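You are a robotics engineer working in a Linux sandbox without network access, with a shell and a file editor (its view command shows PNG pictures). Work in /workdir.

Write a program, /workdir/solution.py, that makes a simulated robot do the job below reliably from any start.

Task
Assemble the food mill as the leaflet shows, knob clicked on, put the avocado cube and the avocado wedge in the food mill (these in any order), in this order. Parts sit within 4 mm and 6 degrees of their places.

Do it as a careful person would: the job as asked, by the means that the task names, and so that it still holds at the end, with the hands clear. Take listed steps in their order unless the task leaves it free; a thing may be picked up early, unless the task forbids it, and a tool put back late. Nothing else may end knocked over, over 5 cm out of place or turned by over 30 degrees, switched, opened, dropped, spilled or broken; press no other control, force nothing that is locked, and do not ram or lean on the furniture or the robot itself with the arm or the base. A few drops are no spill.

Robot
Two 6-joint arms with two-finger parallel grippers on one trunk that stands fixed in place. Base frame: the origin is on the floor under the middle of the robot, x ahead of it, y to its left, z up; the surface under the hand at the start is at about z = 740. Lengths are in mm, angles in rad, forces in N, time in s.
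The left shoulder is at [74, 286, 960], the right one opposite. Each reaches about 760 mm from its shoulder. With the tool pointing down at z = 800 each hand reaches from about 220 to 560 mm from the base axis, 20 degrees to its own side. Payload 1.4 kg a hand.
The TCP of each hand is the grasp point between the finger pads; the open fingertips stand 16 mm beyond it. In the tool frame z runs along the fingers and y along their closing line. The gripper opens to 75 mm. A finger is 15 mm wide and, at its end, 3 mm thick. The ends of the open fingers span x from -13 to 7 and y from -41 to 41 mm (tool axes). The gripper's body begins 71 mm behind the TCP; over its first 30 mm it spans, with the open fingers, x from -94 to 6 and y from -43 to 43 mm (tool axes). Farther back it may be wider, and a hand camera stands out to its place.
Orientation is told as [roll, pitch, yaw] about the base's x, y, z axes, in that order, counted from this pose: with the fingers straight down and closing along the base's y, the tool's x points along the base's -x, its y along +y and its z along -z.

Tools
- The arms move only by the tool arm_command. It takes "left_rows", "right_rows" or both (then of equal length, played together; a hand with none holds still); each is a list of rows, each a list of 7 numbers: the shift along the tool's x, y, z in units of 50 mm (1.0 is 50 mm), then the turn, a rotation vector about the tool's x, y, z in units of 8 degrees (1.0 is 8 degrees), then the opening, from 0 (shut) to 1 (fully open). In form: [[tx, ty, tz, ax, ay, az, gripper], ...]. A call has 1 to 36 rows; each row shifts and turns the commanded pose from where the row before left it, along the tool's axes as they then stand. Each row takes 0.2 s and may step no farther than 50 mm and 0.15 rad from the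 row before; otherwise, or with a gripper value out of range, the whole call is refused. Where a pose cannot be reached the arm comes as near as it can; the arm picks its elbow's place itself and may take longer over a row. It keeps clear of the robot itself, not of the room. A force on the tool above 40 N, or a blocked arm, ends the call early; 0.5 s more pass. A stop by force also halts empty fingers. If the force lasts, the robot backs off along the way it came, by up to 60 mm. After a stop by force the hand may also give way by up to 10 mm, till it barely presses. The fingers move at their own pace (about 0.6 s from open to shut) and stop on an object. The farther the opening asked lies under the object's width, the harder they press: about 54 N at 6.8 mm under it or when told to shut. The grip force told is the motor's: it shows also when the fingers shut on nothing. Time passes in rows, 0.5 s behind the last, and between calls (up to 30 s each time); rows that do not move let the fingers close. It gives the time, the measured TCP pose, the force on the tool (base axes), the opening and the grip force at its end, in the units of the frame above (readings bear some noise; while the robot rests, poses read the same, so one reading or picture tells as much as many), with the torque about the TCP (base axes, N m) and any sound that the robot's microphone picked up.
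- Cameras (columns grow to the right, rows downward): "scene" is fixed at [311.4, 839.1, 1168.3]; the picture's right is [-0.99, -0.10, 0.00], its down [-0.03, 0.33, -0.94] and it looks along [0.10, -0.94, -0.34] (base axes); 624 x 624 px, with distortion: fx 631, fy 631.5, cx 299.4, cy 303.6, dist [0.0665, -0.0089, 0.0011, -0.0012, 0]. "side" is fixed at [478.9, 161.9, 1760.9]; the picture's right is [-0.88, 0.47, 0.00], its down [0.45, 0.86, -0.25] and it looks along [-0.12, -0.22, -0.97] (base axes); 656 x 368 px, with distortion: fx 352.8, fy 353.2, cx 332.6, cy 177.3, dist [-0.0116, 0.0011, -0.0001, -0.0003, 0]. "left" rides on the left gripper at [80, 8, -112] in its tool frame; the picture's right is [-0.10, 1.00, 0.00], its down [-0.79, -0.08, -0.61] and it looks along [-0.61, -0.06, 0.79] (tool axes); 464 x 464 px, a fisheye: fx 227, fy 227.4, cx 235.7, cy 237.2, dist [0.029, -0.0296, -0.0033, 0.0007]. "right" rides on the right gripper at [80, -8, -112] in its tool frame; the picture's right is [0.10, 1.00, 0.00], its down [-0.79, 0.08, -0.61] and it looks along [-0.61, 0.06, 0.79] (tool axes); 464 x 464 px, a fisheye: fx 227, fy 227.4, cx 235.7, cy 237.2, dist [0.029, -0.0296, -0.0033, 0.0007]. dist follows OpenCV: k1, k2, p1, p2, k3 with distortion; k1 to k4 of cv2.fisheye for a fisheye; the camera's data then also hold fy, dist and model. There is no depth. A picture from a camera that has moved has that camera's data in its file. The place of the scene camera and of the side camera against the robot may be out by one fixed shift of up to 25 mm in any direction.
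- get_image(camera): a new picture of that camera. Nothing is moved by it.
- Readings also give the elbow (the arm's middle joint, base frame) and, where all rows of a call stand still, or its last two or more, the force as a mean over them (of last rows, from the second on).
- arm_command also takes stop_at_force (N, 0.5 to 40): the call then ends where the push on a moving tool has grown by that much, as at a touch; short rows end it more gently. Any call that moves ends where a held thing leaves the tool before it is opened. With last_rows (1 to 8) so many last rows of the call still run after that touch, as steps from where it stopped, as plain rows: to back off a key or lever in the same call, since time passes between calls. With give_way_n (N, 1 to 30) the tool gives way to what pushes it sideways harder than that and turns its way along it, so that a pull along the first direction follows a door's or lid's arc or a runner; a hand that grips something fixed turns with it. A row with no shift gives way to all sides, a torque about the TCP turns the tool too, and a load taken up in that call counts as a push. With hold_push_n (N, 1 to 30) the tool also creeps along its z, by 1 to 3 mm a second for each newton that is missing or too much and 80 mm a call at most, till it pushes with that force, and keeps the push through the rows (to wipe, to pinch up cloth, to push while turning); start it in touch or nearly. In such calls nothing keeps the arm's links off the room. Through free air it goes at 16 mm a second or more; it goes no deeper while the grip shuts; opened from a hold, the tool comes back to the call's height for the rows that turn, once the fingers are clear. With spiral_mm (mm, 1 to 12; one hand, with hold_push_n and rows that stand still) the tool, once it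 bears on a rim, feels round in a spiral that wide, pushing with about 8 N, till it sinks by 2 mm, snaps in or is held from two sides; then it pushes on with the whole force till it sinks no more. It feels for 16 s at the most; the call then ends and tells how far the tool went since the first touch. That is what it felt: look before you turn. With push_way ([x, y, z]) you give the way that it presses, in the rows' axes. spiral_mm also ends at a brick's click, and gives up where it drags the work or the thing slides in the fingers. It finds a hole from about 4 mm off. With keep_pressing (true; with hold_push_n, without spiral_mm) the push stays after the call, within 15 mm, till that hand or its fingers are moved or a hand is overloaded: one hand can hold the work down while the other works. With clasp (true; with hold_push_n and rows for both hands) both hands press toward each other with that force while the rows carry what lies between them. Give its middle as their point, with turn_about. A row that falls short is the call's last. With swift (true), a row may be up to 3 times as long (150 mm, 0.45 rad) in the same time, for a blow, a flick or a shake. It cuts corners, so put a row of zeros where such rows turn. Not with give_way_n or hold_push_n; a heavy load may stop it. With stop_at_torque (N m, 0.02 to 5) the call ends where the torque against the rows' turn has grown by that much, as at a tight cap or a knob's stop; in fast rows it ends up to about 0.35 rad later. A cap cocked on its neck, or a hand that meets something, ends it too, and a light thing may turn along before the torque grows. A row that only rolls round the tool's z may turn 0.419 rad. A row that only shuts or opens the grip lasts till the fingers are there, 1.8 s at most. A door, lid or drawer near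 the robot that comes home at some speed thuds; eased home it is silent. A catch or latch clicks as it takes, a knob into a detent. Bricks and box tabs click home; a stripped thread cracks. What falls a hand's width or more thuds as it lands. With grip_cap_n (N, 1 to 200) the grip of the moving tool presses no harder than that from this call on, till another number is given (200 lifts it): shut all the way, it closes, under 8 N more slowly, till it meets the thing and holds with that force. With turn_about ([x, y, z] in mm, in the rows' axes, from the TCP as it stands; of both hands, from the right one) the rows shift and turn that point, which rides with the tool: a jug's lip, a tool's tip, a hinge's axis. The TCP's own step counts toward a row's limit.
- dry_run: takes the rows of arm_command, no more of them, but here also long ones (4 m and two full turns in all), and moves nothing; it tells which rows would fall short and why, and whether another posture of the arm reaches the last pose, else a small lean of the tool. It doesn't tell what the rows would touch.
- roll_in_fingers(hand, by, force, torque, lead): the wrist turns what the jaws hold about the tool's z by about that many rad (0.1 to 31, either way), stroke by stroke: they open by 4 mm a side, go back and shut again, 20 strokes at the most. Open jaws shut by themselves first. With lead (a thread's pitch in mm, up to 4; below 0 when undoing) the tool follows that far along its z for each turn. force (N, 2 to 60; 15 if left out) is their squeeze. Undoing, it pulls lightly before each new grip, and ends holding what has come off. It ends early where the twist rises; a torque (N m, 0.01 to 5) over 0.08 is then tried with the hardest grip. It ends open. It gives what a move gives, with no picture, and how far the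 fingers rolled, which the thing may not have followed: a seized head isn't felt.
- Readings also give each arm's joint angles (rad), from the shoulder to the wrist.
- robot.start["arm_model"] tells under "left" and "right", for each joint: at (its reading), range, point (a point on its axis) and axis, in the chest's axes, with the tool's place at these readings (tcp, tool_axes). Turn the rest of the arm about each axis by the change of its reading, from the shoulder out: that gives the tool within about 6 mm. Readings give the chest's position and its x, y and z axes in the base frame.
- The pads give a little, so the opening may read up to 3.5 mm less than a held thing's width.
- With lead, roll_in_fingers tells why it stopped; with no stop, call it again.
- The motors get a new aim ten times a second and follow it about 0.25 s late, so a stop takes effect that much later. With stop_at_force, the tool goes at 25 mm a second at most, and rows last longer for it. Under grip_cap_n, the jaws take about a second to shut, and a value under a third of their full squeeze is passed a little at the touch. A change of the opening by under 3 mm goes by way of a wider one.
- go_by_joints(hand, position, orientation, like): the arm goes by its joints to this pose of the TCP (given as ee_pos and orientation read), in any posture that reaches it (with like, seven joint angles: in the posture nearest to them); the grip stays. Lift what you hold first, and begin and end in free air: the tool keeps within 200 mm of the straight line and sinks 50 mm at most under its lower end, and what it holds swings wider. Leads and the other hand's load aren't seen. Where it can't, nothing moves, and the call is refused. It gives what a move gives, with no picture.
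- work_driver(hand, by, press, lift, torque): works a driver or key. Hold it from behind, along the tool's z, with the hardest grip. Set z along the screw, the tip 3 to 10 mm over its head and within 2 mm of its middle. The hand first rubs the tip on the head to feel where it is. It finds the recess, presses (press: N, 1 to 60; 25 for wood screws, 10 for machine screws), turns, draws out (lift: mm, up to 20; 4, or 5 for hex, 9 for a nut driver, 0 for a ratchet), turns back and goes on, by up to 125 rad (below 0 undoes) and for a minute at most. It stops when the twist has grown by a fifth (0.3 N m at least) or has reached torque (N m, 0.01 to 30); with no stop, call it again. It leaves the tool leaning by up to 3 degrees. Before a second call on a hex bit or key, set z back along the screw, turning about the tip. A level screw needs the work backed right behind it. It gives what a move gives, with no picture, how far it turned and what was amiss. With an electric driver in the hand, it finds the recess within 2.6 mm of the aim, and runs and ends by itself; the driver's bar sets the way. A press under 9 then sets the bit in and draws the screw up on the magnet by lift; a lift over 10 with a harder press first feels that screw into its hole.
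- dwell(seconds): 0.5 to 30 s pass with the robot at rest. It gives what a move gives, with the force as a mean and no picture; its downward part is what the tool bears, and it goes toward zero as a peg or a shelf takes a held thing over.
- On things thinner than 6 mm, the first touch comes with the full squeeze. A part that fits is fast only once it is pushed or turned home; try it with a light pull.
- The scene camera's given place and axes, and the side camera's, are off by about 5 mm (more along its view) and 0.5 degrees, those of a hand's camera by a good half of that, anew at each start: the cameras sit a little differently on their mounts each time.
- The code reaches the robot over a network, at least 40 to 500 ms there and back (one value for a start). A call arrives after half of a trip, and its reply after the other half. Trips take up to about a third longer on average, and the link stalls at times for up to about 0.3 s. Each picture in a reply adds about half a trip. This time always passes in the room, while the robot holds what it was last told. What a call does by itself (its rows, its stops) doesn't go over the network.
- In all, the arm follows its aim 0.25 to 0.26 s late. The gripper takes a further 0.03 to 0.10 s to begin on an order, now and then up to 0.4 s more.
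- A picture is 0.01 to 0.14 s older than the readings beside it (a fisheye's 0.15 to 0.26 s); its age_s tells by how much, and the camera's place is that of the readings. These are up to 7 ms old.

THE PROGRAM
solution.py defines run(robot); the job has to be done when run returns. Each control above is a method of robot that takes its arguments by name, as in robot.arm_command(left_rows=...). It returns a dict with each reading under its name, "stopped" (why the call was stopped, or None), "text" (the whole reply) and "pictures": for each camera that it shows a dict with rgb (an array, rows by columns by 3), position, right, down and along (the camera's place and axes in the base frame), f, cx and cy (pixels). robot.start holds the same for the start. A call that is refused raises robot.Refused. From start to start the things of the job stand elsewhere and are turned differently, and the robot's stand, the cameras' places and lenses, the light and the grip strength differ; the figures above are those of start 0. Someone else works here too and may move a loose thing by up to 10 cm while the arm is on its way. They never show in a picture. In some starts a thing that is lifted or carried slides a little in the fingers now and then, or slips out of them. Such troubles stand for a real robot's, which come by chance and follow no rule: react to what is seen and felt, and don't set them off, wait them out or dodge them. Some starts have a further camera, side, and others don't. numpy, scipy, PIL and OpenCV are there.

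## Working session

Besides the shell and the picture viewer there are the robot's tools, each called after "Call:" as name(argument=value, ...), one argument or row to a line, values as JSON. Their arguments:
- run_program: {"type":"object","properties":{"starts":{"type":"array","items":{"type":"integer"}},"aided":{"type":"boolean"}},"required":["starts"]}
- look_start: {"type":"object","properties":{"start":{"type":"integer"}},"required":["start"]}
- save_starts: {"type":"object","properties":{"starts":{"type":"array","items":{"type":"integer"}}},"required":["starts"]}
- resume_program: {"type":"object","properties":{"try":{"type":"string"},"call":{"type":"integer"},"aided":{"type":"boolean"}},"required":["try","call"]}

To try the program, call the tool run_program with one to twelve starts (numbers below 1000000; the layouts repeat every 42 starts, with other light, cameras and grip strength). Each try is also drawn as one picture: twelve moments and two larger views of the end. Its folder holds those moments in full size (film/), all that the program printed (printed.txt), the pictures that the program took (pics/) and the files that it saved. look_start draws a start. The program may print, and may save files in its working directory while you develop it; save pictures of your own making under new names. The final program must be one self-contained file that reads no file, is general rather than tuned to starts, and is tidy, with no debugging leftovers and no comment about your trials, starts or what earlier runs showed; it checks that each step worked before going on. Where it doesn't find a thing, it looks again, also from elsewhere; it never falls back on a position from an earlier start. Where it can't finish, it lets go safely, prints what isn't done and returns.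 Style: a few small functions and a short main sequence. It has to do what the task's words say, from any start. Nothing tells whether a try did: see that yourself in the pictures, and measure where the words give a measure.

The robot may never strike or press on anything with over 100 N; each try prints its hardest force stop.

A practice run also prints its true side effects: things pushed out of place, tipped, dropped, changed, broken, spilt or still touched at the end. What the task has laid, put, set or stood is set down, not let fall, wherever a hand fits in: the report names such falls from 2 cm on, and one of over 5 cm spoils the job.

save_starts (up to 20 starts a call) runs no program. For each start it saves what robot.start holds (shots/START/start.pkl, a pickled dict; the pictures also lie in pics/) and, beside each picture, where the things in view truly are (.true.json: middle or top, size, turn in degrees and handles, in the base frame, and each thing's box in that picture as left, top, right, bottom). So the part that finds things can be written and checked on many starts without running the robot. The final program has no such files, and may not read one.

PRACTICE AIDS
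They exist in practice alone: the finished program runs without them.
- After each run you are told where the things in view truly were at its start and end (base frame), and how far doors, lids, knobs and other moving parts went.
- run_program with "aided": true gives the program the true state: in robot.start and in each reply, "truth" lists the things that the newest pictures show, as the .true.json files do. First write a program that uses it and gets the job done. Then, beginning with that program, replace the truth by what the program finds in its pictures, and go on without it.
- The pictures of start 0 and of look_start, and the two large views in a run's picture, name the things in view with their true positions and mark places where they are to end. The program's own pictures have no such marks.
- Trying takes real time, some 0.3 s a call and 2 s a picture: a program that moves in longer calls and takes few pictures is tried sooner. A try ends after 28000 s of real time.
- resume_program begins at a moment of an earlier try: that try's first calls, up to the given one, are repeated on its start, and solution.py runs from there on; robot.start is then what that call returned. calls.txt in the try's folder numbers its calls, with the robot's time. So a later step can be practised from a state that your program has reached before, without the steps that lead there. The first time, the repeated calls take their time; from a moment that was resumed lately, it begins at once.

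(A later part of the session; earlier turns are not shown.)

```bash
cd /workdir && cat src/d_map.py src/f_search.py; cat dbg.py; cat sm.sh res.sh lg.sh; ls
```

```text
# ---------------------------------------------------------------- self-calibration from matched features

PLAY = np.radians([0.2, 0.15, 0.15, 0.2, 0.3, 0.25])
WORK_AREA = np.array([[150, -620], [760, 520]])


def counter_grid(step, z=TABLE):
    x, y = (np.arange(low, high, step) for low, high in WORK_AREA.T)
    return grid(x, y, [z]).reshape(len(x), len(y), 3)


def add_features(view):
    grey = cv2.cvtColor(view.rgb, cv2.COLOR_RGB2GRAY)
    sift = cv2.SIFT_create(contrastThreshold=0.012, edgeThreshold=8, enable_precise_upscale=True)
    keys, codes = sift.detectAndCompute(grey, cv2.erode(view.clear, np.ones((9, 9))))
    small = [i for i, key in enumerate(keys) if key.size < 9]
    view.spots = view.rays(np.array([keys[i].pt for i in small]).reshape(-1, 2))
    view.codes = np.sqrt(codes[small] / codes[small].sum(1, keepdims=True)) if small else np.zeros((0, 128))


def add_grain(view):
    """The counter's wood grain as seen from straight above, and where a whole patch of it shows."""
    places = counter_grid(1.5)
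    pixels = view.project(places)
    light = np.log(sample(view.rgb.astype(np.float32).sum(2), pixels) + 10)
    steep = norm(places - view.eye, axis=-1) < 1.8 * (view.eye[2] - TABLE)
    wood = (sample(colours(view)[..., WOOD] * view.clear, pixels) > 0.3) & steep
    view.grain = cv2.GaussianBlur(light, (0, 0), 1.2) - cv2.GaussianBlur(light, (0, 0), 4)
    view.grain_clear = ndimage.minimum_filter(wood, 37, mode='constant')
    view.grain_frame = view.frame


def grain_rays(view, cells):
    return unit(apply(inv(view.grain_frame), np.c_[WORK_AREA[0] + 1.5 * cells, np.full(len(cells), TABLE)]))


def match_grain(a, b):
    """Rays of the patches of counter that two views share."""
    found = []
    for row, column in 16 * np.argwhere((a.grain_clear & b.grain_clear)[::16, ::16]):
        if min(row, column, len(a.grain) - row - 1, len(a.grain[0]) - column - 1) < 24:
            continue
        score = cv2.matchTemplate(b.grain[row - 24:row + 25, column - 24:column + 25],
                                  a.grain[row - 14:row + 15, column - 14:column + 15], cv2.TM_CCOEFF_NORMED)
        r, c = np.unravel_index(score.argmax(), score.shape)
        if score[r, c] > 0.65 and 0 < r < 20 and 0 < c < 20:
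            slope = np.array([score[r + 1, c] - score[r - 1, c], score[r, c + 1] - score[r, c - 1]]) / 2
            bend = 2 * score[r, c] - np.array([score[r + 1, c] + score[r - 1, c], score[r, c + 1] + score[r, c - 1]])
            if bend.min() > 0.02:
                found.append([row, column, *(slope / bend + [row + r - 10, column + c - 10])])
    found = np.reshape(found, (-1, 4))
    return grain_rays(a, found[:, :2]), grain_rays(b, found[:, 2:])


def match_features(a, b):
    """Rays of the features that two views share."""
    if min(len(a.codes), len(b.codes)) < 3:
        return np.zeros((0, 3)), np.zeros((0, 3))
    likeness = a.codes @ b.codes.T
    best, rows = likeness.argmax(1), np.arange(len(likeness))
    second, first = np.partition(likeness, -2, axis=1)[:, -2:].T
    good = (likeness.argmax(0)[best] == rows) & (1 - first < 0.56 * (1 - second))
    good &= np.abs(skew(a.frame, a.spots, b.frame, b.spots[best])) < 30
    return a.spots[good], b.spots[best[good]]


def turned(frames, rays):
    return (frames[..., :3, :3] @ rays[..., None])[..., 0]


def skew(frames_a, rays_a, frames_b, rays_b):
    """How far (px) two rays are from meeting."""
    b, base = turned(frames_b, rays_b), frames_b[..., :3, 3] - frames_a[..., :3, 3]
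    cross_a, cross_b = np.cross(base, turned(frames_a, rays_a)), np.cross(base, b)
    return 227 * np.sum(cross_a * b, -1) / np.sqrt(np.sum(cross_a ** 2 + cross_b ** 2, -1) + 1)


def land(frames, rays, z=TABLE):
    """Where rays meet a level plane."""
    eye, way = frames[..., :3, 3], turned(frames, rays)
    return eye + way * (z - eye[..., 2:]) / way[..., 2:]


def apart_on_counter(frames_a, rays_a, frames_b, rays_b):
    gap = (land(frames_a, rays_a) - land(frames_b, rays_b))[..., :2] * [0.7, 0.4]
    return gap.reshape(gap.shape[:-2] + (-1,))


class Atlas:
    """All pictures so far. What they share tells how far each joint is from its reading."""

    def __init__(self):
        self.views, self.ties = [], []

    def extend(self, views):
        """Take in views and correct their poses."""
        first = len(self.views)
        for view in views:
            self.add(view)
        self.adjust([8, 4, 2, 1, 0.7], first)
        self.anchor(first)
        self.adjust([6, 4, 2, 1, 0.7, 0.5, 0.5], first)

    def add(self, view):
        add_features(view)
        gaps = [norm(old.eye - view.eye) for old in self.views]
        unlike = [gap + 200 * norm(old.frame[:3, :3] - view.frame[:3, :3]) for old, gap in zip(self.views, gaps)]
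        for i in [i for i in np.argsort(unlike) if gaps[i] > 30][:8]:
            self.ties.append((i, len(self.views), skew, *match_features(self.views[i], view)))
        self.views.append(view)

    def anchor(self, first):
        """Tie the views from first on to the counter's plane by its grain."""
        for view in self.views[first:]:
            add_grain(view)
        self.ties += [(i, j, apart_on_counter, *match_grain(self.views[i], self.views[j]))
                      for i, j, measure, _, _ in self.ties if j >= first and measure is skew]

    def adjust(self, widths, first):
        """Solve for the joint errors of the views from first on; widths (px) damp false matches."""
        ties = [tie for tie in self.ties if tie[1] >= first and len(tie[3])]
        free, steps = self.views[first:], np.vstack([np.zeros(6), 1e-4 * np.eye(6)])
        for width in widths:
            stiff, pull = self.expectation(free, first == 0)
            frames = {k: self.views[k].camera(self.views[k].error + steps)[:, None] for tie in ties for k in tie[:2]}
            for i, j, measure, rays_i, rays_j in ties:
                a, b = frames[i], frames[j]
                miss = measure(a[0], rays_i, b[0], rays_j)
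                slope = 1e4 * (np.vstack([measure(a[1:], rays_i, b[0], rays_j), measure(a[0], rays_i, b[1:], rays_j)]) - miss)
                slots = (6 * (np.array([[i], [j]]) - first) + np.arange(6)).ravel()
                slope, slots = slope[slots >= 0], slots[slots >= 0]
                trust = 4 / (1 + (miss / width) ** 2) ** 2 / max(1, width ** 2)
                stiff[np.ix_(slots, slots)] += slope * trust @ slope.T
                pull[slots] += slope @ (trust * miss)
            for view, change in zip(free, np.linalg.solve(stiff, pull).reshape(-1, 6)):
                view.correct(view.error - change)

    @staticmethod
    def expectation(views, learn):
        """Joint errors lie near each arm's offsets, or near each other while those are being learnt."""
        same = np.array([[a.arm is b.arm for b in views] for a in views])
        cover = np.kron(np.eye(len(views)), np.diag(PLAY ** 2)) + learn * np.kron(same, np.radians(3) ** 2 * np.eye(6))
        stiff = inv(cover)
        return stiff, stiff @ np.ravel([view.error - (not learn) * view.arm.offset for view in views])


ATLAS = Atlas()
# ---------------------------------------------------------------- finding the things

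def blend(views, pictures, places):
    """Mean of what the views show at these places; a picture's last channel is its weight."""
    total = np.float32(0)
    for view, picture in zip(views, pictures):
        nearness = np.minimum(1, (250 / norm(places - view.eye, axis=-1, keepdims=True)) ** 3).astype(np.float32)
        total = total + nearness * sample(picture, view.project(places))
    return total[..., :-1] / (total[..., -1:] + 10)


def weighted(picture, weight):
    return (255 * np.dstack([picture, np.ones(weight.shape)]) * weight[..., None]).astype(np.uint8)


class Volume:
    """For each small cell of the space over the counter, the mean colours that the views show in its direction."""
    CELL = np.array([3.0, 3.0, 4.0])

    def __init__(self, views):
        self.low, self.views = np.r_[WORK_AREA[0], TABLE - 4], views
        pictures = [weighted(colours(view), view.clear) for view in views]
        self.cells = np.stack([blend(views, pictures, counter_grid(3, z)).astype(np.float16) for z in TABLE + np.arange(-4, 156, 4)], 2)
        self.find_counter()

    def find_counter(self):
        """The cells over the counter, and how far each lies behind the foot of the leaflets that lean at its back."""
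        wood = ndimage.binary_opening(self.cells[:, :, 1, WOOD] > 0.6, np.ones((3, 3)))
        labels = ndimage.label(wood)[0]
        wood, rows = wood & (np.bincount(labels.ravel())[labels] > 1000), np.arange(len(wood))[:, None]
        hull = cv2.convexHull(np.argwhere(wood)[:, ::-1].astype(np.int32))
        self.counter = cv2.fillConvexPoly(np.zeros(wood.shape, np.uint8), hull, 1) > 0
        foot = ndimage.median_filter((wood * rows).max(0), 51)
        self.behind = 3 * np.maximum(rows - np.where(self.counter.any(0) & (foot > 110), foot, len(rows)), 0)
        self.counter = ndimage.binary_erosion(self.counter & (self.behind == 0))

    def match(self, thing, places, count=None):
        """How well the colours at these places of a thing's marks agree with it."""
        colour, sign = thing.marks[:count, 3].astype(int), thing.marks[:count, 4]
        i, j, k = (np.clip((places[..., n] - self.low[n]) / self.CELL[n] + 0.5, 0, self.cells.shape[n] - 1).astype(np.int32)
                   for n in range(3))
        return (self.cells[i, j, k, colour] * (self.counter[i, j] | (sign < 0) | (thing is HOPPER))).astype(np.float32) @ sign / (sign > 0).sum()

    def draw_cells(self, thing, heights, rng):
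        """Random places at these heights where a patch of the thing's main colour stands out."""
        layers = self.cells[..., int(thing.marks[0, 3])].astype(np.float32).transpose(2, 0, 1)
        weight = np.maximum(layers - ndimage.uniform_filter(layers, (1, 13, 13)), 0) ** 3 * (self.counter | (thing is HOPPER)) + 1e-9
        sums = np.cumsum(weight, dtype=float)
        ends = np.r_[0, sums.reshape(len(layers), -1)[:, -1]]
        k = np.clip(np.round((heights - self.low[2]) / self.CELL[2]).astype(int), 0, len(layers) - 1)
        _, i, j = np.unravel_index(np.searchsorted(sums, rng.uniform(ends[k], ends[k + 1])), layers.shape)
        return np.c_[np.c_[i, j] * self.CELL[:2] + self.low[:2], heights]


def guesses(thing, volume, floors, tilts, rng, count=100000):
    """Poses at which a thing, resting at one of these heights, agrees with the colours: best first."""
    yaw, roll = rng.uniform(-np.pi, np.pi, (2, 3000))
    turns = (spin('z', yaw) @ spin('y', np.radians(rng.choice(tilts, 3000))) @ spin('z', roll)).astype(np.float32)
    marks, lowest = apply(turns, thing.marks[:, :3]), (turns[:, 2, :3] @ thing.skin[::len(thing.skin) // 400 + 1].T).min(1)
    which = rng.integers(3000, size=count)
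    keys = marks[:, ::len(thing.marks) // 48]
    key = keys.mean(1)[which] if keys[0].std(0).max() < 20 else keys[which, rng.integers(48, size=count)]
    z = rng.choice(floors, count) - lowest[which]
    at = volume.draw_cells(thing, z + key[:, 2], rng) - key
    for number, keep in ((16, 12000), (64, 2000), (None, 2000)):
        best = np.argsort(-volume.match(thing, at[:, None] + marks[which, :number], number))[:keep]
        at, which = at[best], which[best]
    frames = distinct(thing, pose(at) @ turns[which], 30)
    freedom = np.array([1, 1, 0.3, 0, 0, 50 / thing.size]) + (len(tilts) > 1) * np.array([0, 0, 0.5, 1, 1, 0])
    for step in (4, 3, 3, 2, 2, 1.5, 1):
        moves = rng.normal(0, step, (len(frames), 20, 6)) * freedom * (np.arange(20) > 0)[:, None]
        tries = about(apply(frames, thing.middle[None]), nudge(moves)) @ frames[:, None]
        scores = volume.match(thing, apply(tries, thing.marks[:, :3]))
        frames = tries[np.arange(len(frames)), scores.argmax(1)]
    return frames[np.argsort(-scores.max(1))]


def distinct(thing, frames, count):
    """The first poses that differ from those before them in place or turn."""
    axis = frames[:, :3, 1 if thing in (CUBE, WEDGE) else 2]
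    keys = np.hstack([apply(frames, thing.middle[None])[:, 0] / 14, 2 * (axis[:, None] * axis[..., None]).reshape(-1, 9)])
    kept, left = [], np.arange(len(frames))
    while len(left) and len(kept) < count:
        kept.append(left[0])
        left = left[norm(keys[left] - keys[left[0]], axis=1) > 1]
    return frames[kept]


def best_views(views, thing, frame, count):
    points = apply(frame, thing.skin[::len(thing.skin) // 50])
    worth = [np.mean(sample(view.clear, view.project(points))) ** 2 / norm(points.mean(0) - view.eye) for view in views]
    return [views[i] for i in np.argsort(worth)[::-1][:count] if worth[i] > 0]


def level(frame):
    """Whether a thing stands straight on an end or lies flat on its side."""
    return abs(frame[2, 2]) * norm(frame[2, :2]) < 0.017


def refine(thing, frame, views, others):
    """A thing's pose from its edges, starting at frame, and the share of its outline that lies on edges."""
    centre, tilt = apply(frame, thing.middle[None])[0], 0.1 if level(frame) else 10

    def place(x, i, j):
        return pose(x[..., 6 + 3 * j:9 + 3 * j]) @ about(centre, nudge(x[..., :6])) @ frame

    spread = np.r_[6, 6, 3, tilt, tilt, 15, np.repeat([view.play for view in views], 3)]
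    x, hits, counts = fit([thing], views, place, spread, others=[others] * len(views))
    return about(centre, nudge(x[:6])) @ frame, hits.sum() / (counts.sum() + 10)


def best_lie(thing, frame, views, others):
    """A small round thing's pose, tried anew by its edges alone for each way in which it may lie."""
    tilt, yaw = np.radians([(0, 0), *grid([45], range(0, 360, 90)), *grid([90], range(0, 180, 30))]).T
    frames = pose(apply(frame, thing.middle[None])) @ spin('z', yaw) @ spin('y', tilt) @ pose(-thing.middle)
    return max((refine(thing, frame, views, others) for frame in frames), key=lambda fitted: fitted[1] + 0.04 * level(fitted[0]))[0]


def find(thing, volume, floors, hints):
    """The pose at which a thing shows best, or None; hints are poses that are tried besides the guesses."""
    others, best, rng = cKDTree(obstacles(thing)), (0, 0, None), np.random.default_rng(0)

    def setting(frame):
        return best_views(volume.views, thing, frame, 7 if thing.size < 35 else 5), others.data[others.query_ball_point(frame[:3, 3], 100)]

    for _ in range(4):
        for tilts in thing.lies:
            frames = guesses(thing, volume, TABLE + np.array(floors), tilts, rng)
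            frames = frames[others.query(apply(frames, thing.middle[None])[:, 0])[0] > 6]
            for frame in [*hints, *distinct(thing, frames, 5 if thing.size < 35 else 3)]:
                frame, share = refine(thing, frame, *setting(frame))
                score = share ** 2 * volume.match(thing, apply(frame, thing.marks[:, :3])) * (1 + 0.2 * level(frame))
                best, hints = max(best, (score, share, frame), key=lambda entry: entry[0]), []
        if best[1] > 0.55:
            break
    _, share, frame = best
    find.share = share
    if share < (0.42 if thing in (CUBE, WEDGE) else 0.32):
        return None
    return best_lie(thing, frame, *setting(frame)) if thing in (KNOB, SPRING) else frame


def hole_contrast(frame, views):
    """How clearly the views show a dark spot in the lower face of a knob at this pose; below 0 if they show none."""
    total, spots = 0, frame @ pose(grid(*[np.arange(-4, 5)] * 2, [0]))
    for view in views:
        middle, around = (np.log(sample(view.rgb, view.project(apply(spots, ring(r, 0, 16)))).mean(-1) + 6) for r in (1.5, 6))
        contrast, way = np.max(np.percentile(around, 15, 1) - middle.mean(1)), view.eye - frame[:3, 3]
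        seen = sample(view.clear, view.project(apply(frame, ring(10, 0, 12)))).all()
        total += seen * max(-unit(way) @ frame[:3, 2] - 0.3, 0) * (contrast - 0.15) / (way @ way)
    return total


def orient_knob(views):
    """The knob's outline is alike from both ends: its hole tells which one is the lower."""
    KNOB.frame = max(KNOB.frame, KNOB.frame @ KNOB_FLIP, key=lambda frame: hole_contrast(frame, views))
# development harness: recording, overlays, state for resuming
import glob, pickle, time, traceback, os, json, functools
np.set_printoptions(precision=1, suppress=True, linewidth=200)
NAMES = dict(zip([t.name for t in THINGS], ['yellow pudding basin', 'mill hopper', 'blue tasting dish', 'oak peg board', 'sieve disc', 'crank paddle', 'avocado wedge', 'avocado cube', 'lock knob', 'coil spring']))
LOG = open('log.txt', 'w', buffering=1)
_print = print
def note(*a): _print(f'[{D.n} {D.t:.0f}s]', *a, file=LOG)
class D: cur = None; n = 0; t = 0; truth = {}; k = 0; arms = []
class Recorder:
    def __init__(s, robot): s.robot, s.start, s.Refused = robot, robot.start, robot.Refused; s.f = open('rec.pk', 'wb')
    def __getattr__(s, name):
        if name.startswith('__'): raise AttributeError(name)
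        def call(**k):
            r = getattr(s.robot, name)(**k); D.n += 1; D.t = r.get('t', D.t)
            for t in r.get('truth') or []:
                o = D.truth.get(t['name']); D.truth[t['name']] = t
                if o and not any(NAMES[a.load.name] == t['name'] for a in D.arms if a.load) and t['name'] != 'food mill' and norm(np.subtract(t['centre'], o['centre'])) > 5 and (t['name'] != D.cur or norm(np.subtract(t['centre'], o['centre'])) > 25):
                    note('MOVED', t['name'], np.subtract(t['centre'], o['centre']))
                if any(NAMES[a.load.name] == t['name'] for a in D.arms if a.load): t['held'] = 1
            if r.get('stopped'): note('STOPPED', r['stopped'])
            for l in r.get('text', '').split('\n') if name == 'arm_command' else []:
                if l.split(':')[0].replace('right_', '').replace('left_', '') not in ('t', 'ee_pos', 'orientation', 'wrist_force', 'torque', 'width', 'finger_force', 'joint angles', 'elbow', 'chest position', 'chest axes', 'mean force', 'truth', '') and 'joints allow' not in l: note('TEXT', l[:300])
            if name == 'dry_run' and 'short' in r['text']: note('DRY', r['text'][:120])
            pickle.dump((D.n, name, k, {a: b for a, b in r.items() if a != 'pictures'}), s.f); s.f.flush()
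            return r
        return call
def tr(th):
    t = D.truth.get(NAMES[th.name]); b = D.truth.get(NAMES['basin'])
    return f"T{np.array(t['centre'])} y{t['yaw']:.0f} t{t['tilt']}" if t else ''
def tiltof(F): return np.degrees(np.arccos(np.clip(F[2, 2], -1, 1)))
def draw(view, items, size=400, pad=14, text='', focus=None):
    Dp = depth_picture(view, np.vstack([apply(f, s.skin) for s, f in items]))
    P = [apply(f, s.outline(view, f, 2.0)[:, :3]) for s, f in items]
    A = view.project(apply(items[0][1], items[0][0].skin[::5]))
    P = [view.project(p[visible(view, p, Dp)]) for p in P]
    c = (A.min(0) + A.max(0)) / 2; r = min(232, max(45, (A.max(0) - A.min(0)).max() / 2 + pad)); k = size / 2 / r
    M = np.array([[k, 0, size / 2 - k * c[0]], [0, k, size / 2 - k * c[1]]])
    im = cv2.warpAffine(view.rgb, M, (size, size), flags=cv2.INTER_CUBIC)
    for p, col in zip(P, [(0, 255, 0), (0, 80, 255), (255, 0, 255), (0, 255, 255), (255, 255, 0), (255, 0, 0), (255, 255, 255)] * 3):
        for u in p @ M[:, :2].T + M[:, 2]: cv2.circle(im, (int(u[0] * 4), int(u[1] * 4)), 3, col, -1, cv2.LINE_AA, 2)
    cv2.putText(im, text, (3, 14), 0, 0.5, (0, 255, 255), 1)
    return im
_fit = fit
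def fit(shapes, views, place, *a, **k):
    out = _fit(shapes, views, place, *a, **k); D.last = (shapes, views, place, out); return out
def packview(v): return {**{k: x for k, x in v.__dict__.items() if k in ('width', 'play', 'q', 'error', 'frame', 'eye', 'tool', 'focal', 'centre', 'lens')}, 'arm': v.arm.name, 'rgb': cv2.imencode('.png', v.rgb)[1], 'clear': cv2.imencode('.png', v.clear)[1]}
def state():
    return dict(n=D.n, done=[s.done for s in STEPS], frames=[t.frame for t in THINGS], clutter=CLUTTER.skin.astype(np.float32), brink=getattr(CLUTTER, 'brink', np.zeros((1, 3)))[::3].astype(np.float32), arms=[{k: (v.name if k == 'load' and v else v) for k, v in a.__dict__.items() if k not in ('robot', 'other', 'reply', 'sight')} | {'sight': packview(a.sight) if hasattr(a, 'sight') else None} for a in D.arms])
def unpack(d, arms):
    v = View.__new__(View); v.__dict__.update(d); v.arm = arms[d['arm'] == 'right']; v.rgb = cv2.imdecode(d['rgb'], -1); v.clear = cv2.imdecode(d['clear'], -1); return v
def restore(S, arms):
    for t, f in zip(THINGS, S['frames']): t.frame = f
    for s, d in zip(STEPS, S.get('done', [])): s.done = d
    if 'clutter' in S: CLUTTER.skin = S['clutter']
    CLUTTER.brink = S.get('brink', np.zeros((1, 3)))
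    for a, d in zip(arms, S['arms']):
        a.__dict__.update(d); a.load = next((t for t in THINGS if t.name == d['load']), None); a.sight = d.get('sight') and unpack(d['sight'], arms)
_observe = observe
def observe(spreads, views, *a, **k):
    before = {t: t.frame for t in spreads}; D.k += 1; tb = [v.tool[:3, 3] for v in views]
    pickle.dump((dict(state(), clutter=np.zeros((1, 3)), brink=np.zeros((1, 3))), {t.name: s for t, s in spreads.items()}, [packview(v) for v in views], dict(D.truth)), open(f'o{D.k:03d}.pk', 'wb'))
    out = _observe(spreads, views, *a, **k); shapes, vs, place, (x, hits, counts) = D.last
    cv2.imwrite(f'o{D.k:03d}.jpg', np.hstack([draw(v, [(s, s.frame) for i, s in enumerate(shapes)], text=f'{D.k} {v.arm.name}') for j, v in list(enumerate(vs))[-2:]])[..., ::-1])
    th = shapes[0]; rel = th.frame[:3, 3] - (DISC.frame[:3, 3] if DISC in shapes[1:] else shapes[-1].frame[:3, 3])
    note(f'o{D.k}', th.name, 'moved', th.centre - apply(before[th], th.middle[None])[0], 'drift', *[v.tool[:3, 3] - t for v, t in zip(views, tb) if v.play], f'tilt{tiltof(th.frame):.1f}', f'rel{rel}' if len(shapes) > 1 else f'z{th.frame[2, 3]:.1f}', ' '.join(f'{s.name[:3]}' + '/'.join(f'{h / (c + 1e-9):.2f}({c:.0f})' for h, c in zip(hits[i], counts[i])) for i, s in enumerate(shapes[:1] + shapes[1:]) if i == 0 or i == len(shapes) - 1), tr(th))
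    return out
def traced(f, show):
    @functools.wraps(f)
    def g(*a, **k):
        out = f(*a, **k); m = show(out, *a, **k)
        if m: note(m)
        return out
    return g
def force(a): return np.array(a.reply.get(a.name + '_mean force', a.reply[a.name + '_wrist_force']))
#(Arm.settle, lambda o, a, t, *x, **k: f'  settle {a.tool[:3, 3] - t[:3, 3]} {gap(a.tool, t)[1]:.1f}deg F{force(a)}')
Arm.shift = traced(Arm.shift, lambda o, a, t, *x, **k: f'    shift {a.tool[:3, 3] - t[:3, 3]} z{a.tool[2, 3]:.1f} lag{forward(a.side, a.q)[:3, 3] - a.aim[:3, 3]} F{force(a)} w{a.width}')
Arm.travel = traced(Arm.travel, lambda o, a, t, *x, **k: f'  travel {a.name} {t[:3, 3]} off {a.tool[:3, 3] - t[:3, 3]} {gap(a.tool, t)[1]:.1f}deg' if norm(a.tool[:3, 3] - t[:3, 3]) > 9 or a.load else '')
Arm.set_fingers = traced(Arm.set_fingers, lambda o, a, *x, **k: f"  fingers {a.width} {a.reply[a.name + '_finger_force']}N")
def desc(side, tool): return f"h{np.degrees(azimuth(-tool[:3, 0])):.0f} p{np.degrees(np.arctan2(-tool[2, 0], -tool[2, 2])):.0f} q{inverse(side, tool)}"
choose_grip = traced(choose_grip, lambda o, arms, st: f'GRIP {st.thing.name} {o[0].name} {desc(o[0].side, st.thing.frame @ o[1])} {plan.cost:.1f}')
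choose_goal = traced(choose_goal, lambda o, arms, a, st: f'GOAL {"mill" if len(o) == 1 else "rest"} {o[0][:3, 3]} {desc(a.side, o[0] @ inv(a.hold))} {plan.cost:.1f}')
sits = traced(sits, lambda o, st, v: f'SITS {o} {(st.thing.frame - seat(st, 0))[:3, 3]}')
shows_in_hopper = traced(shows_in_hopper, lambda o, *x: f'GREEN {o} {x[0].frame is not None and x[0].centre} {tr(x[0])}')
lower = traced(lower, lambda o, *x: f'LOWER {o:.1f}')
find = traced(find, lambda o, t, *x: f'  find {t.name} {find.share:.2f} ' + ('NONE ' if o is None else f'{apply(o, t.middle[None])[0]} t{tiltof(o):.0f} ') + tr(t))
orient_knob = traced(orient_knob, lambda o, v: f'  knob tilt {tiltof(KNOB.frame):.0f} {1e5 * hole_contrast(KNOB.frame, v):.2f} {1e5 * hole_contrast(KNOB.frame @ KNOB_FLIP, v):.2f}')
def print(*a): note('PRINT', *a); _print(*a)
best_move = traced(best_move, lambda o, th, *x: f'  best_move {th[0].name} {apply(o, th[0].centre[None])[0] - th[0].centre} {norm(six(o)[3:]):.0f}deg')
_init = Arm.__init__
def init(a, *x): _init(a, *x); D.arms.append(a)
Arm.__init__ = init
_do = do
def do(arms, step):
    if not step.done: pickle.dump(state(), open(f'state{D.n}.pk', 'wb')); note('==== DO', step.thing.name); D.cur = NAMES[step.thing.name]
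    return _do(arms, step)
_sih = shows_in_hopper
def shows_in_hopper(thing, views):
    pickle.dump((state(), [packview(v) for v in views], dict(D.truth)), open(f'green{D.n}.pk', 'wb')); return _sih(thing, views)
_locate = locate
def locate(volume, *a):
    pickle.dump((state(), [packview(v) for v in volume.views], dict(D.truth)), open(f'survey{D.n}.pk', 'wb')); return _locate(volume, *a)
_run = run
SURVEY_SHIFTS = SURVEY_SHIFTS[:4]
Arm.approach = traced(Arm.approach, lambda o, a, t, h: f'  approach {o} {a.name} {t[:3, 3]} off {a.tool[:3, 3] - lifted(t, h)[:3, 3]} trunk {trunk_gap(t):.0f}')
post_watcher = traced(post_watcher, lambda o, a, spot, tools: f'WATCHER {a.other.tool[:3, 3]} q{a.other.q} room {arm_gap(-a.side, a.other.tool[None], tools)[0]:.0f}')
def run(robot):
    robot = Recorder(robot)
    try: (resumed if 'resumed' in globals() else _run)(robot)
    except Exception: note(traceback.format_exc()); print(traceback.format_exc()[-300:])
    pickle.dump(state(), open(f'state{D.n}.pk', 'wb'))
def revive(robot, path):
    arms = [Arm.__new__(Arm), Arm.__new__(Arm)]; S = pickle.load(open('/workdir/runs/' + path, 'rb')); restore(S, arms); D.n = S['n']; D.arms = arms
    for a, o in zip(arms, arms[::-1]): a.robot, a.other = robot, o
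    r = robot.dwell(seconds=0.5)
    for f in sorted(glob.glob(os.path.dirname('/workdir/runs/' + path) + '/survey*.pk'), key=lambda f: int(f.split('survey')[1][:-3]))[:1]:
        ATLAS.views = [unpack(v, arms) for v in pickle.load(open(f, 'rb'))[1]]
        for v in ATLAS.views: add_features(v); add_grain(v)
    for a in arms: a.read(r)
    return arms
#!/bin/bash
# sm.sh RUN... : short summary
for r in "$@"; do for d in runs/${r}*; do echo "## $d"; W=${W:-130} ./lg.sh $(basename $d) | grep -E 'GRIP|GOAL rest|SITS|LOWER|GREEN|PRINT|TEXT|STOP|DRY|Error|NONE|MOVED' | sed -E 's/ q\[[^]]*\]//; s/ [0-9]+s\]/]/' | awk '/GRIP|PRINT/{printf "\n"} {printf "%s ", $0}' ; echo; done; done
#!/bin/bash
# res.sh RUN N first last
cat > r1.py <<F
def resumed(robot):
    arms = revive(robot, '$1/state$2.pk')
    for step in STEPS[$3:$4]:
        do(arms, step)
F
python3 build.py dbg.py r1.py
#!/bin/bash
# lg.sh RUN [from] [to] : condensed log between call numbers
awk -v a=${2:-0} -v b=${3:-99999} '{n=substr($1,2)+0} $1!~/^\[/ || (n>=a && n<=b)' runs/$1/log.txt | sed 's/  */ /g; s/\[ /[/g' | cut -c1-${W:-200}
G.pkl
__pycache__
a.out
b.out
ba.py
build.py
cam.py
conv.py
dbg.py
dev.py
e1.py
e2.py
e3.py
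e4.py
e5.py
ed.py
geo.py
lg.sh
lib.py
log.txt
ob.py
offl.py
p1.py
p2.py
p3.py
p4.py
p5.py
p6.py
p7.py
pics
q1.py
q10.py
q11.py
q12.py
q13.py
q14.py
q15.py
q16.py
q17.py
q2.py
q3.py
q4.py
q5.py
q6.py
q7.py
q8.py
q9.py
q9b.py
r1.py
rec.py
res.sh
rr.py
runs
sh.py
sheet.py
shots
sm.sh
solution.py
src
src_old1
src_old2
src_old3
src_old4
src_old5
start0
sv
t1.py
t10.py
t11.py
t12.py
t2.py
t20.out
t20.py
t20b.out
t21.py
t22.py
t23.py
t24.py
t25.py
t26.py
t27.py
t28.py
t28a.out
t28b.out
t29.py
t3.py
t30.py
t31.py
t4.py
t5.py
t6.py
t7.py
t8.py
t9.py
tab.py
u1.py
u10.py
u2.py
u3.py
u4.pk
u4.py
u5.py
u6.pk
u6.py
u7.py
u8.py
u9.py
v
x1.py
x2.py
x3.py
x4.py
```

```bash
cd /workdir && ls runs | tail -12; ./lg.sh 029_start11 263 400 | grep -v 'shift' | cut -c1-220 | head -70
```

```text
026_start5
027_start5
028_start0
028_start23
028_start27
028_start5
029_start11
029_start23
029_start25
029_start27
029_start29
029_start6
[263 520s] fingers 74.8 0.0N
[263 520s] ==== DO avocado wedge
[263 520s] GRIP avocado wedge right h4 p-10 q[0.1 0.5 2.2 0.6 1.6 0. ] 2.7
[265 528s] approach True right [281.2 -271.2 767.6] off [-0.8 0.2 1.1] trunk 56
[266 528s] best_move avocado wedge [0. 0. 0.] 0deg
[266 528s] o40 avocado wedge moved [-0.6 0.6 -0.1] drift tilt0.0 z742.5 avo0.89(82) T[278. -274. 756.] y-86 t0
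[269 533s] o41 avocado wedge moved [0.1 0.3 0.6] drift [0.2 0.3 0.1] tilt0.0 z743.1 avo0.89(83)/0.83(102) T[278. -274. 756.] y-86 t0
[272 536s] o42 avocado wedge moved [0. -0.5 -0.2] drift [0.1 -0.5 -0. ] [-0. -0.5 -0.1] tilt0.0 z742.9 avo0.88(82)/0.84(102)/0.72(113) T[278. -274. 756.] y-86 t0
[273 542s] fingers 23.7 14.2N
[276 546s] GOAL mill [408.5 -56. 822.9] h54 p42 q[0.4 0.4 2.1 0.2 1. -0.5] 3.2
[278 554s] approach True right [400.3 -76.4 831. ] off [-1.4 -1.2 2.4] trunk 161
[280 560s] WATCHER [418. 64.9 921.8] q[0.6 0.1 2.2 0. 1.7 0.8] room 41
[282 560s] best_move basin [0. 0. 0.] 0deg
[282 560s] best_move avocado wedge [0.9 1.9 -0.1] 0deg
[282 560s] o43 avocado wedge moved [0.3 -0.9 -1.1] drift [0.5 -0.9 -0. ] [1. -0.2 -1.4] tilt52.9 rel[-27.9 -2.7 151.6] avo0.52(64)/0.19(82) kno0.27(62)/0.57(59) T[399. -75. 940.] y-27 t53
[286 567s] o44 avocado wedge moved [-0.1 -0.5 0.1] drift [0. -0.2 0.1] [0. -0. -0.1] tilt53.4 rel[-26.4 0.6 125. ] avo0.51(64)/0.19(81) kno0.39(52)/0.59(59) T[401. -71. 913.] y-27 t53
[290 572s] o45 avocado wedge moved [-1.1 0. 0.1] drift [-0.8 0.7 0. ] [-0. -0.1 -0.1] tilt53.3 rel[-28. 0.9 114.4] avo0.47(64)/0.16(79) kno0.50(40)/0.57(57) T[400. -70. 903.] y-27 t53
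[300 585s] o46 avocado wedge moved [0.9 2.6 -0.7] drift [1. 2.8 -0.8] [-0. -0. -0.] tilt53.2 rel[-25.6 2.4 40.7] avo0.24(28)/0.20(46) kno0.76(5)/0.57(59) T[401. -71. 830.] y-27 t53
[300 585s] LOWER -2.9
[301 589s] MOVED avocado wedge [25. 40. -31.]
[301 589s] fingers 35.4 0.1N
[305 599s] fingers 74.5 0.1N
[307 605s] GREEN True [430.7 -20.3 799. ] T[426. -31. 799.] y-83 t12
[309 615s] fingers 75.0 0.1N
[309 615s] ==== DO avocado cube
[309 615s] GRIP avocado cube right h-7 p0 q[0.3 0.4 2.3 0.4 1.6 0.4] 0.8
[311 622s] approach True right [286.7 -212.6 768.6] off [1.2 0.4 1.5] trunk 35
[312 622s] best_move avocado cube [0. 0. 0.] 0deg
[312 622s] o47 avocado cube moved [-0.8 0.5 -0.1] drift tilt0.0 z743.4 avo0.89(73) T[281. -216. 756.] y-98 t0
[315 627s] o48 avocado cube moved [0.1 -0.3 -0.4] drift [-0.1 -0.3 -0. ] tilt0.0 z743.1 avo0.88(73)/0.78(90) T[281. -216. 756.] y-98 t0
[318 630s] o49 avocado cube moved [0. 0.3 -0. ] drift [0. 0.2 0. ] [0. 0.2 0. ] tilt0.0 z743.0 avo0.89(73)/0.79(90)/0.75(101) T[281. -216. 756.] y-98 t0
[319 635s] fingers 23.8 11.7N
[322 640s] GOAL mill [411.2 -58.4 801.7] h-0 p29 q[0.7 0.5 1.9 0.4 1.9 0.6] 0.7
[324 647s] approach True right [397.9 -57.9 820.1] off [-0.5 0.1 2.3] trunk 94
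[326 653s] WATCHER [504.2 86.1 904.5] q[0.3 0.8 1.2 0.8 1. 0.3] room 46
[328 653s] best_move basin [0. 1.5 0. ] 0deg
[328 653s] best_move avocado cube [0.7 -0. -1.3] 0deg
[328 653s] o50 avocado cube moved [-1.6 1. 0.6] drift [-1.2 1. 0.9] [-0.2 1.6 2.7] tilt29.0 rel[-25.7 -3.6 130.7] avo0.26(46)/0.09(52) kno0.62(35)/0.70(54) T[401. -66. 922.] y-91 t29
[332 660s] o51 avocado cube moved [0. -0.4 -0. ] drift [-0.1 -0.4 -0.3] [-0.1 -0. 0. ] tilt28.9 rel[-25.3 -2.8 103.7] avo0.25(46)/0.01(47) kno0.00(0)/0.69(53) T[401. -65. 895.] y-91 t29
[336 664s] o52 avocado cube moved [0.1 0.4 0.1] drift [-0.4 0.4 -0.4] [-0.1 -0. 0. ] tilt29.2 rel[-24.4 -2.4 92.8] avo0.23(46)/0.32(41) kno0.58(22)/0.64(48) T[401. -65. 884.] y-91 t29
[346 677s] o53 avocado cube moved [2.5 0.3 -1. ] drift [2.5 0.3 -1. ] [-0.1 0. -0.1] tilt29.2 rel[-22.2 -2. 19.1] avo0.00(19)/0.03(22) kno0.00(0)/0.79(13) T[401. -65. 812.] y-91 t29
[346 677s] LOWER -3.3
[347 680s] fingers 35.9 0.1N
[351 690s] fingers 74.5 0.2N
[353 698s] GREEN True [410. -51.3 799. ] T[404. -61. 805.] y-90 t11
[355 708s] fingers 74.6 0.1N
[355 708s] PRINT The mill is assembled and both pieces of avocado are in it.
```

```bash
cd /workdir && ./lg.sh 029_start11 275 300 | grep 'shift' | cut -c1-220 | head -40; cat t27.py; cat ob.py
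```

```text
[275 545s] shift [-0.3 -0.7 0. ] z782.7 lag[-2.1 0.3 -3. ] F[-0. 0.8 -1.6] w23.7
[276 546s] shift [0.1 -0. 0.2] z793.0 lag[-1.9 0.3 -2.8] F[-0.2 0.5 -1.8] w23.7
[283 566s] shift [0.4 0.8 0.6] z925.8 lag[-1. -1.5 2.1] F[0.8 -0.1 1.1] w23.7
[284 567s] shift [0.7 1.2 -0.1] z914.2 lag[-0.3 -0.4 2. ] F[0.8 -0.2 0.6] w23.7
[287 570s] shift [-0.3 1.8 1.2] z909.3 lag[-0.6 0.2 2.4] F[1.3 -0.2 0.9] w23.7
[288 572s] shift [0. 1. -0.2] z903.9 lag[-0.7 1.2 2.2] F[0.2 0. 1.4] w23.7
[291 575s] shift [-2. 0.3 -0.1] z894.8 lag[-2.7 0.3 1.2] F[-2.7 -0.7 -0. ] w23.7
[292 576s] shift [0.8 0.6 2.4] z888.0 lag[-2. 0.8 3.5] F[-0.7 0.2 1.3] w23.7
[293 578s] shift [0.1 -0.3 -2.8] z873.6 lag[-2. 0.5 0.7] F[-2. -0.3 0.8] w23.7
[294 579s] shift [0.5 0.4 0.5] z867.6 lag[-1.5 0.8 1.1] F[-0.9 -0.4 1.2] w23.7
[295 581s] shift [1.5 1. -0. ] z857.9 lag[0.1 1.8 1.1] F[0.4 0. 1.1] w23.7
[296 582s] shift [-1.9 -0.4 0.7] z849.3 lag[-1.9 1.4 1.8] F[0.3 -0.7 1.4] w23.7
[297 584s] shift [0.2 0.4 -0.1] z839.3 lag[-1.8 1.8 1.7] F[0.7 -0.2 1.1] w23.7
[298 585s] shift [0.3 -0.3 0.5] z830.6 lag[-1.5 1.4 2.1] F[-1.3 -0.2 0.7] w23.7
import pickle,sys,numpy as np
f=open(f'runs/{sys.argv[1]}/rec.pk','rb');a,b=int(sys.argv[2]),int(sys.argv[3]);h=sys.argv[4]
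while 1:
    try: n,name,k,r=pickle.load(f)
    except EOFError: break
    if a<=n<=b and name!='dry_run':
        print(n,name[:5],len(k.get(h+'_rows',[])),r.get('t'),r.get(h+'_ee_pos'),r.get(h+'_wrist_force'),r.get(h+'_torque'),r.get(h+'_width'),r.get(h+'_finger_force'),*[(t['name'][-6:],t['centre'],t['tilt']) for t in r.get('truth') or [] if any(s in t['name'] for s in sys.argv[5:])])
from dev import *
NAMES=dict(zip([t.name for t in THINGS],['yellow pudding basin','mill hopper','blue tasting dish','oak peg board','sieve disc','crank paddle','avocado wedge','avocado cube','lock knob','coil spring']))
BY={t.name:t for t in THINGS}
def unpack(d,arms):
    v=View.__new__(View);v.__dict__.update(d);v.arm=arms[d['arm']=='right'];v.rgb=cv2.imdecode(d['rgb'],-1);v.clear=cv2.imdecode(d['clear'],-1);return v
def restore(S):
    arms=[Arm.__new__(Arm),Arm.__new__(Arm)]
    for t,f in zip(THINGS,S['frames']): t.frame=f
    CLUTTER.skin=S['clutter'];CLUTTER.brink=S.get('brink',np.zeros((1,3)))
    for s,d in zip(STEPS,S.get('done',[])): s.done=d
    for a,d,o in zip(arms,S['arms'],arms[::-1]):
        a.__dict__.update(d);a.other=o;a.load=BY.get(d['load']);a.sight=d.get('sight') and unpack(d['sight'],arms)
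        if 'tool' not in d: a.correct(a.offset)
    return arms
def obs(run,k):
    S,sp,V,T=pickle.load(open(f'runs/{run}/o{k:03d}.pk','rb'));arms=restore(S)
    return arms,{BY[n]:s for n,s in sp.items()},[unpack(v,arms) for v in V],{t:T.get(NAMES[t.name]) for t in THINGS}
def state(run,n=None):
    if n is None: n=max(int(f.split('state')[1][:-3]) for f in glob.glob(f'runs/{run}/state*.pk'))
    return restore(pickle.load(open(f'runs/{run}/state{n}.pk','rb')))
def rectified(view,centre,half=100,size=800):
    """upright pinhole picture towards centre"""
    z=unit(centre-view.eye);x=unit(np.cross(z,UP));y=np.cross(z,x);u=np.linspace(-half,half,size)
    P=centre+u[None,:,None]*x+u[:,None,None]*y
    im=cv2.remap(view.rgb,view.project(P).astype(np.float32),None,cv2.INTER_CUBIC);d=norm(centre-view.eye)
    def proj(p): q=p-view.eye;return (np.stack([q@x,q@y],-1)/(q@z)[...,None]*d+half)*(size-1)/2/half
    return im,proj
def dots(im,p,col=(0,255,0),r=3):
    for u in p: cv2.circle(im,(int(u[0]*4),int(u[1]*4)),r,col,-1,cv2.LINE_AA,2)
def survey_(name):
    S,V,T=pickle.load(open(name if '/' in str(name) else f'sv/{int(name):04d}.pk','rb'));arms=restore(S)
    V=[dict(v,play=0.8) for v in V]
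    return arms,[unpack(v,arms) for v in V],{t:T.get(NAMES[t.name]) for t in THINGS}|{n:t for n,t in T.items() if n not in NAMES.values()}
SV=sorted(int(f[3:7]) for f in glob.glob('sv/????.pk'))
def tiltof(F): return np.degrees(np.arccos(np.clip(F[2,2],-1,1)))
def align_truth(T):
    """rigid planar map from truth to the survey's frame"""
    A=np.array([T[t]['centre'][:2] for t in (BASIN,DISH,DISC,CUBE,WEDGE)]);B=np.array([t.centre[:2] for t in (BASIN,DISH,DISC,CUBE,WEDGE)])
    a,b=A-A.mean(0),B-B.mean(0);ang=np.arctan2((a[:,0]*b[:,1]-a[:,1]*b[:,0]).sum(),(a*b).sum())
    return pose([*B.mean(0),0])@spin('z',ang)@pose([*-A.mean(0),0])
```

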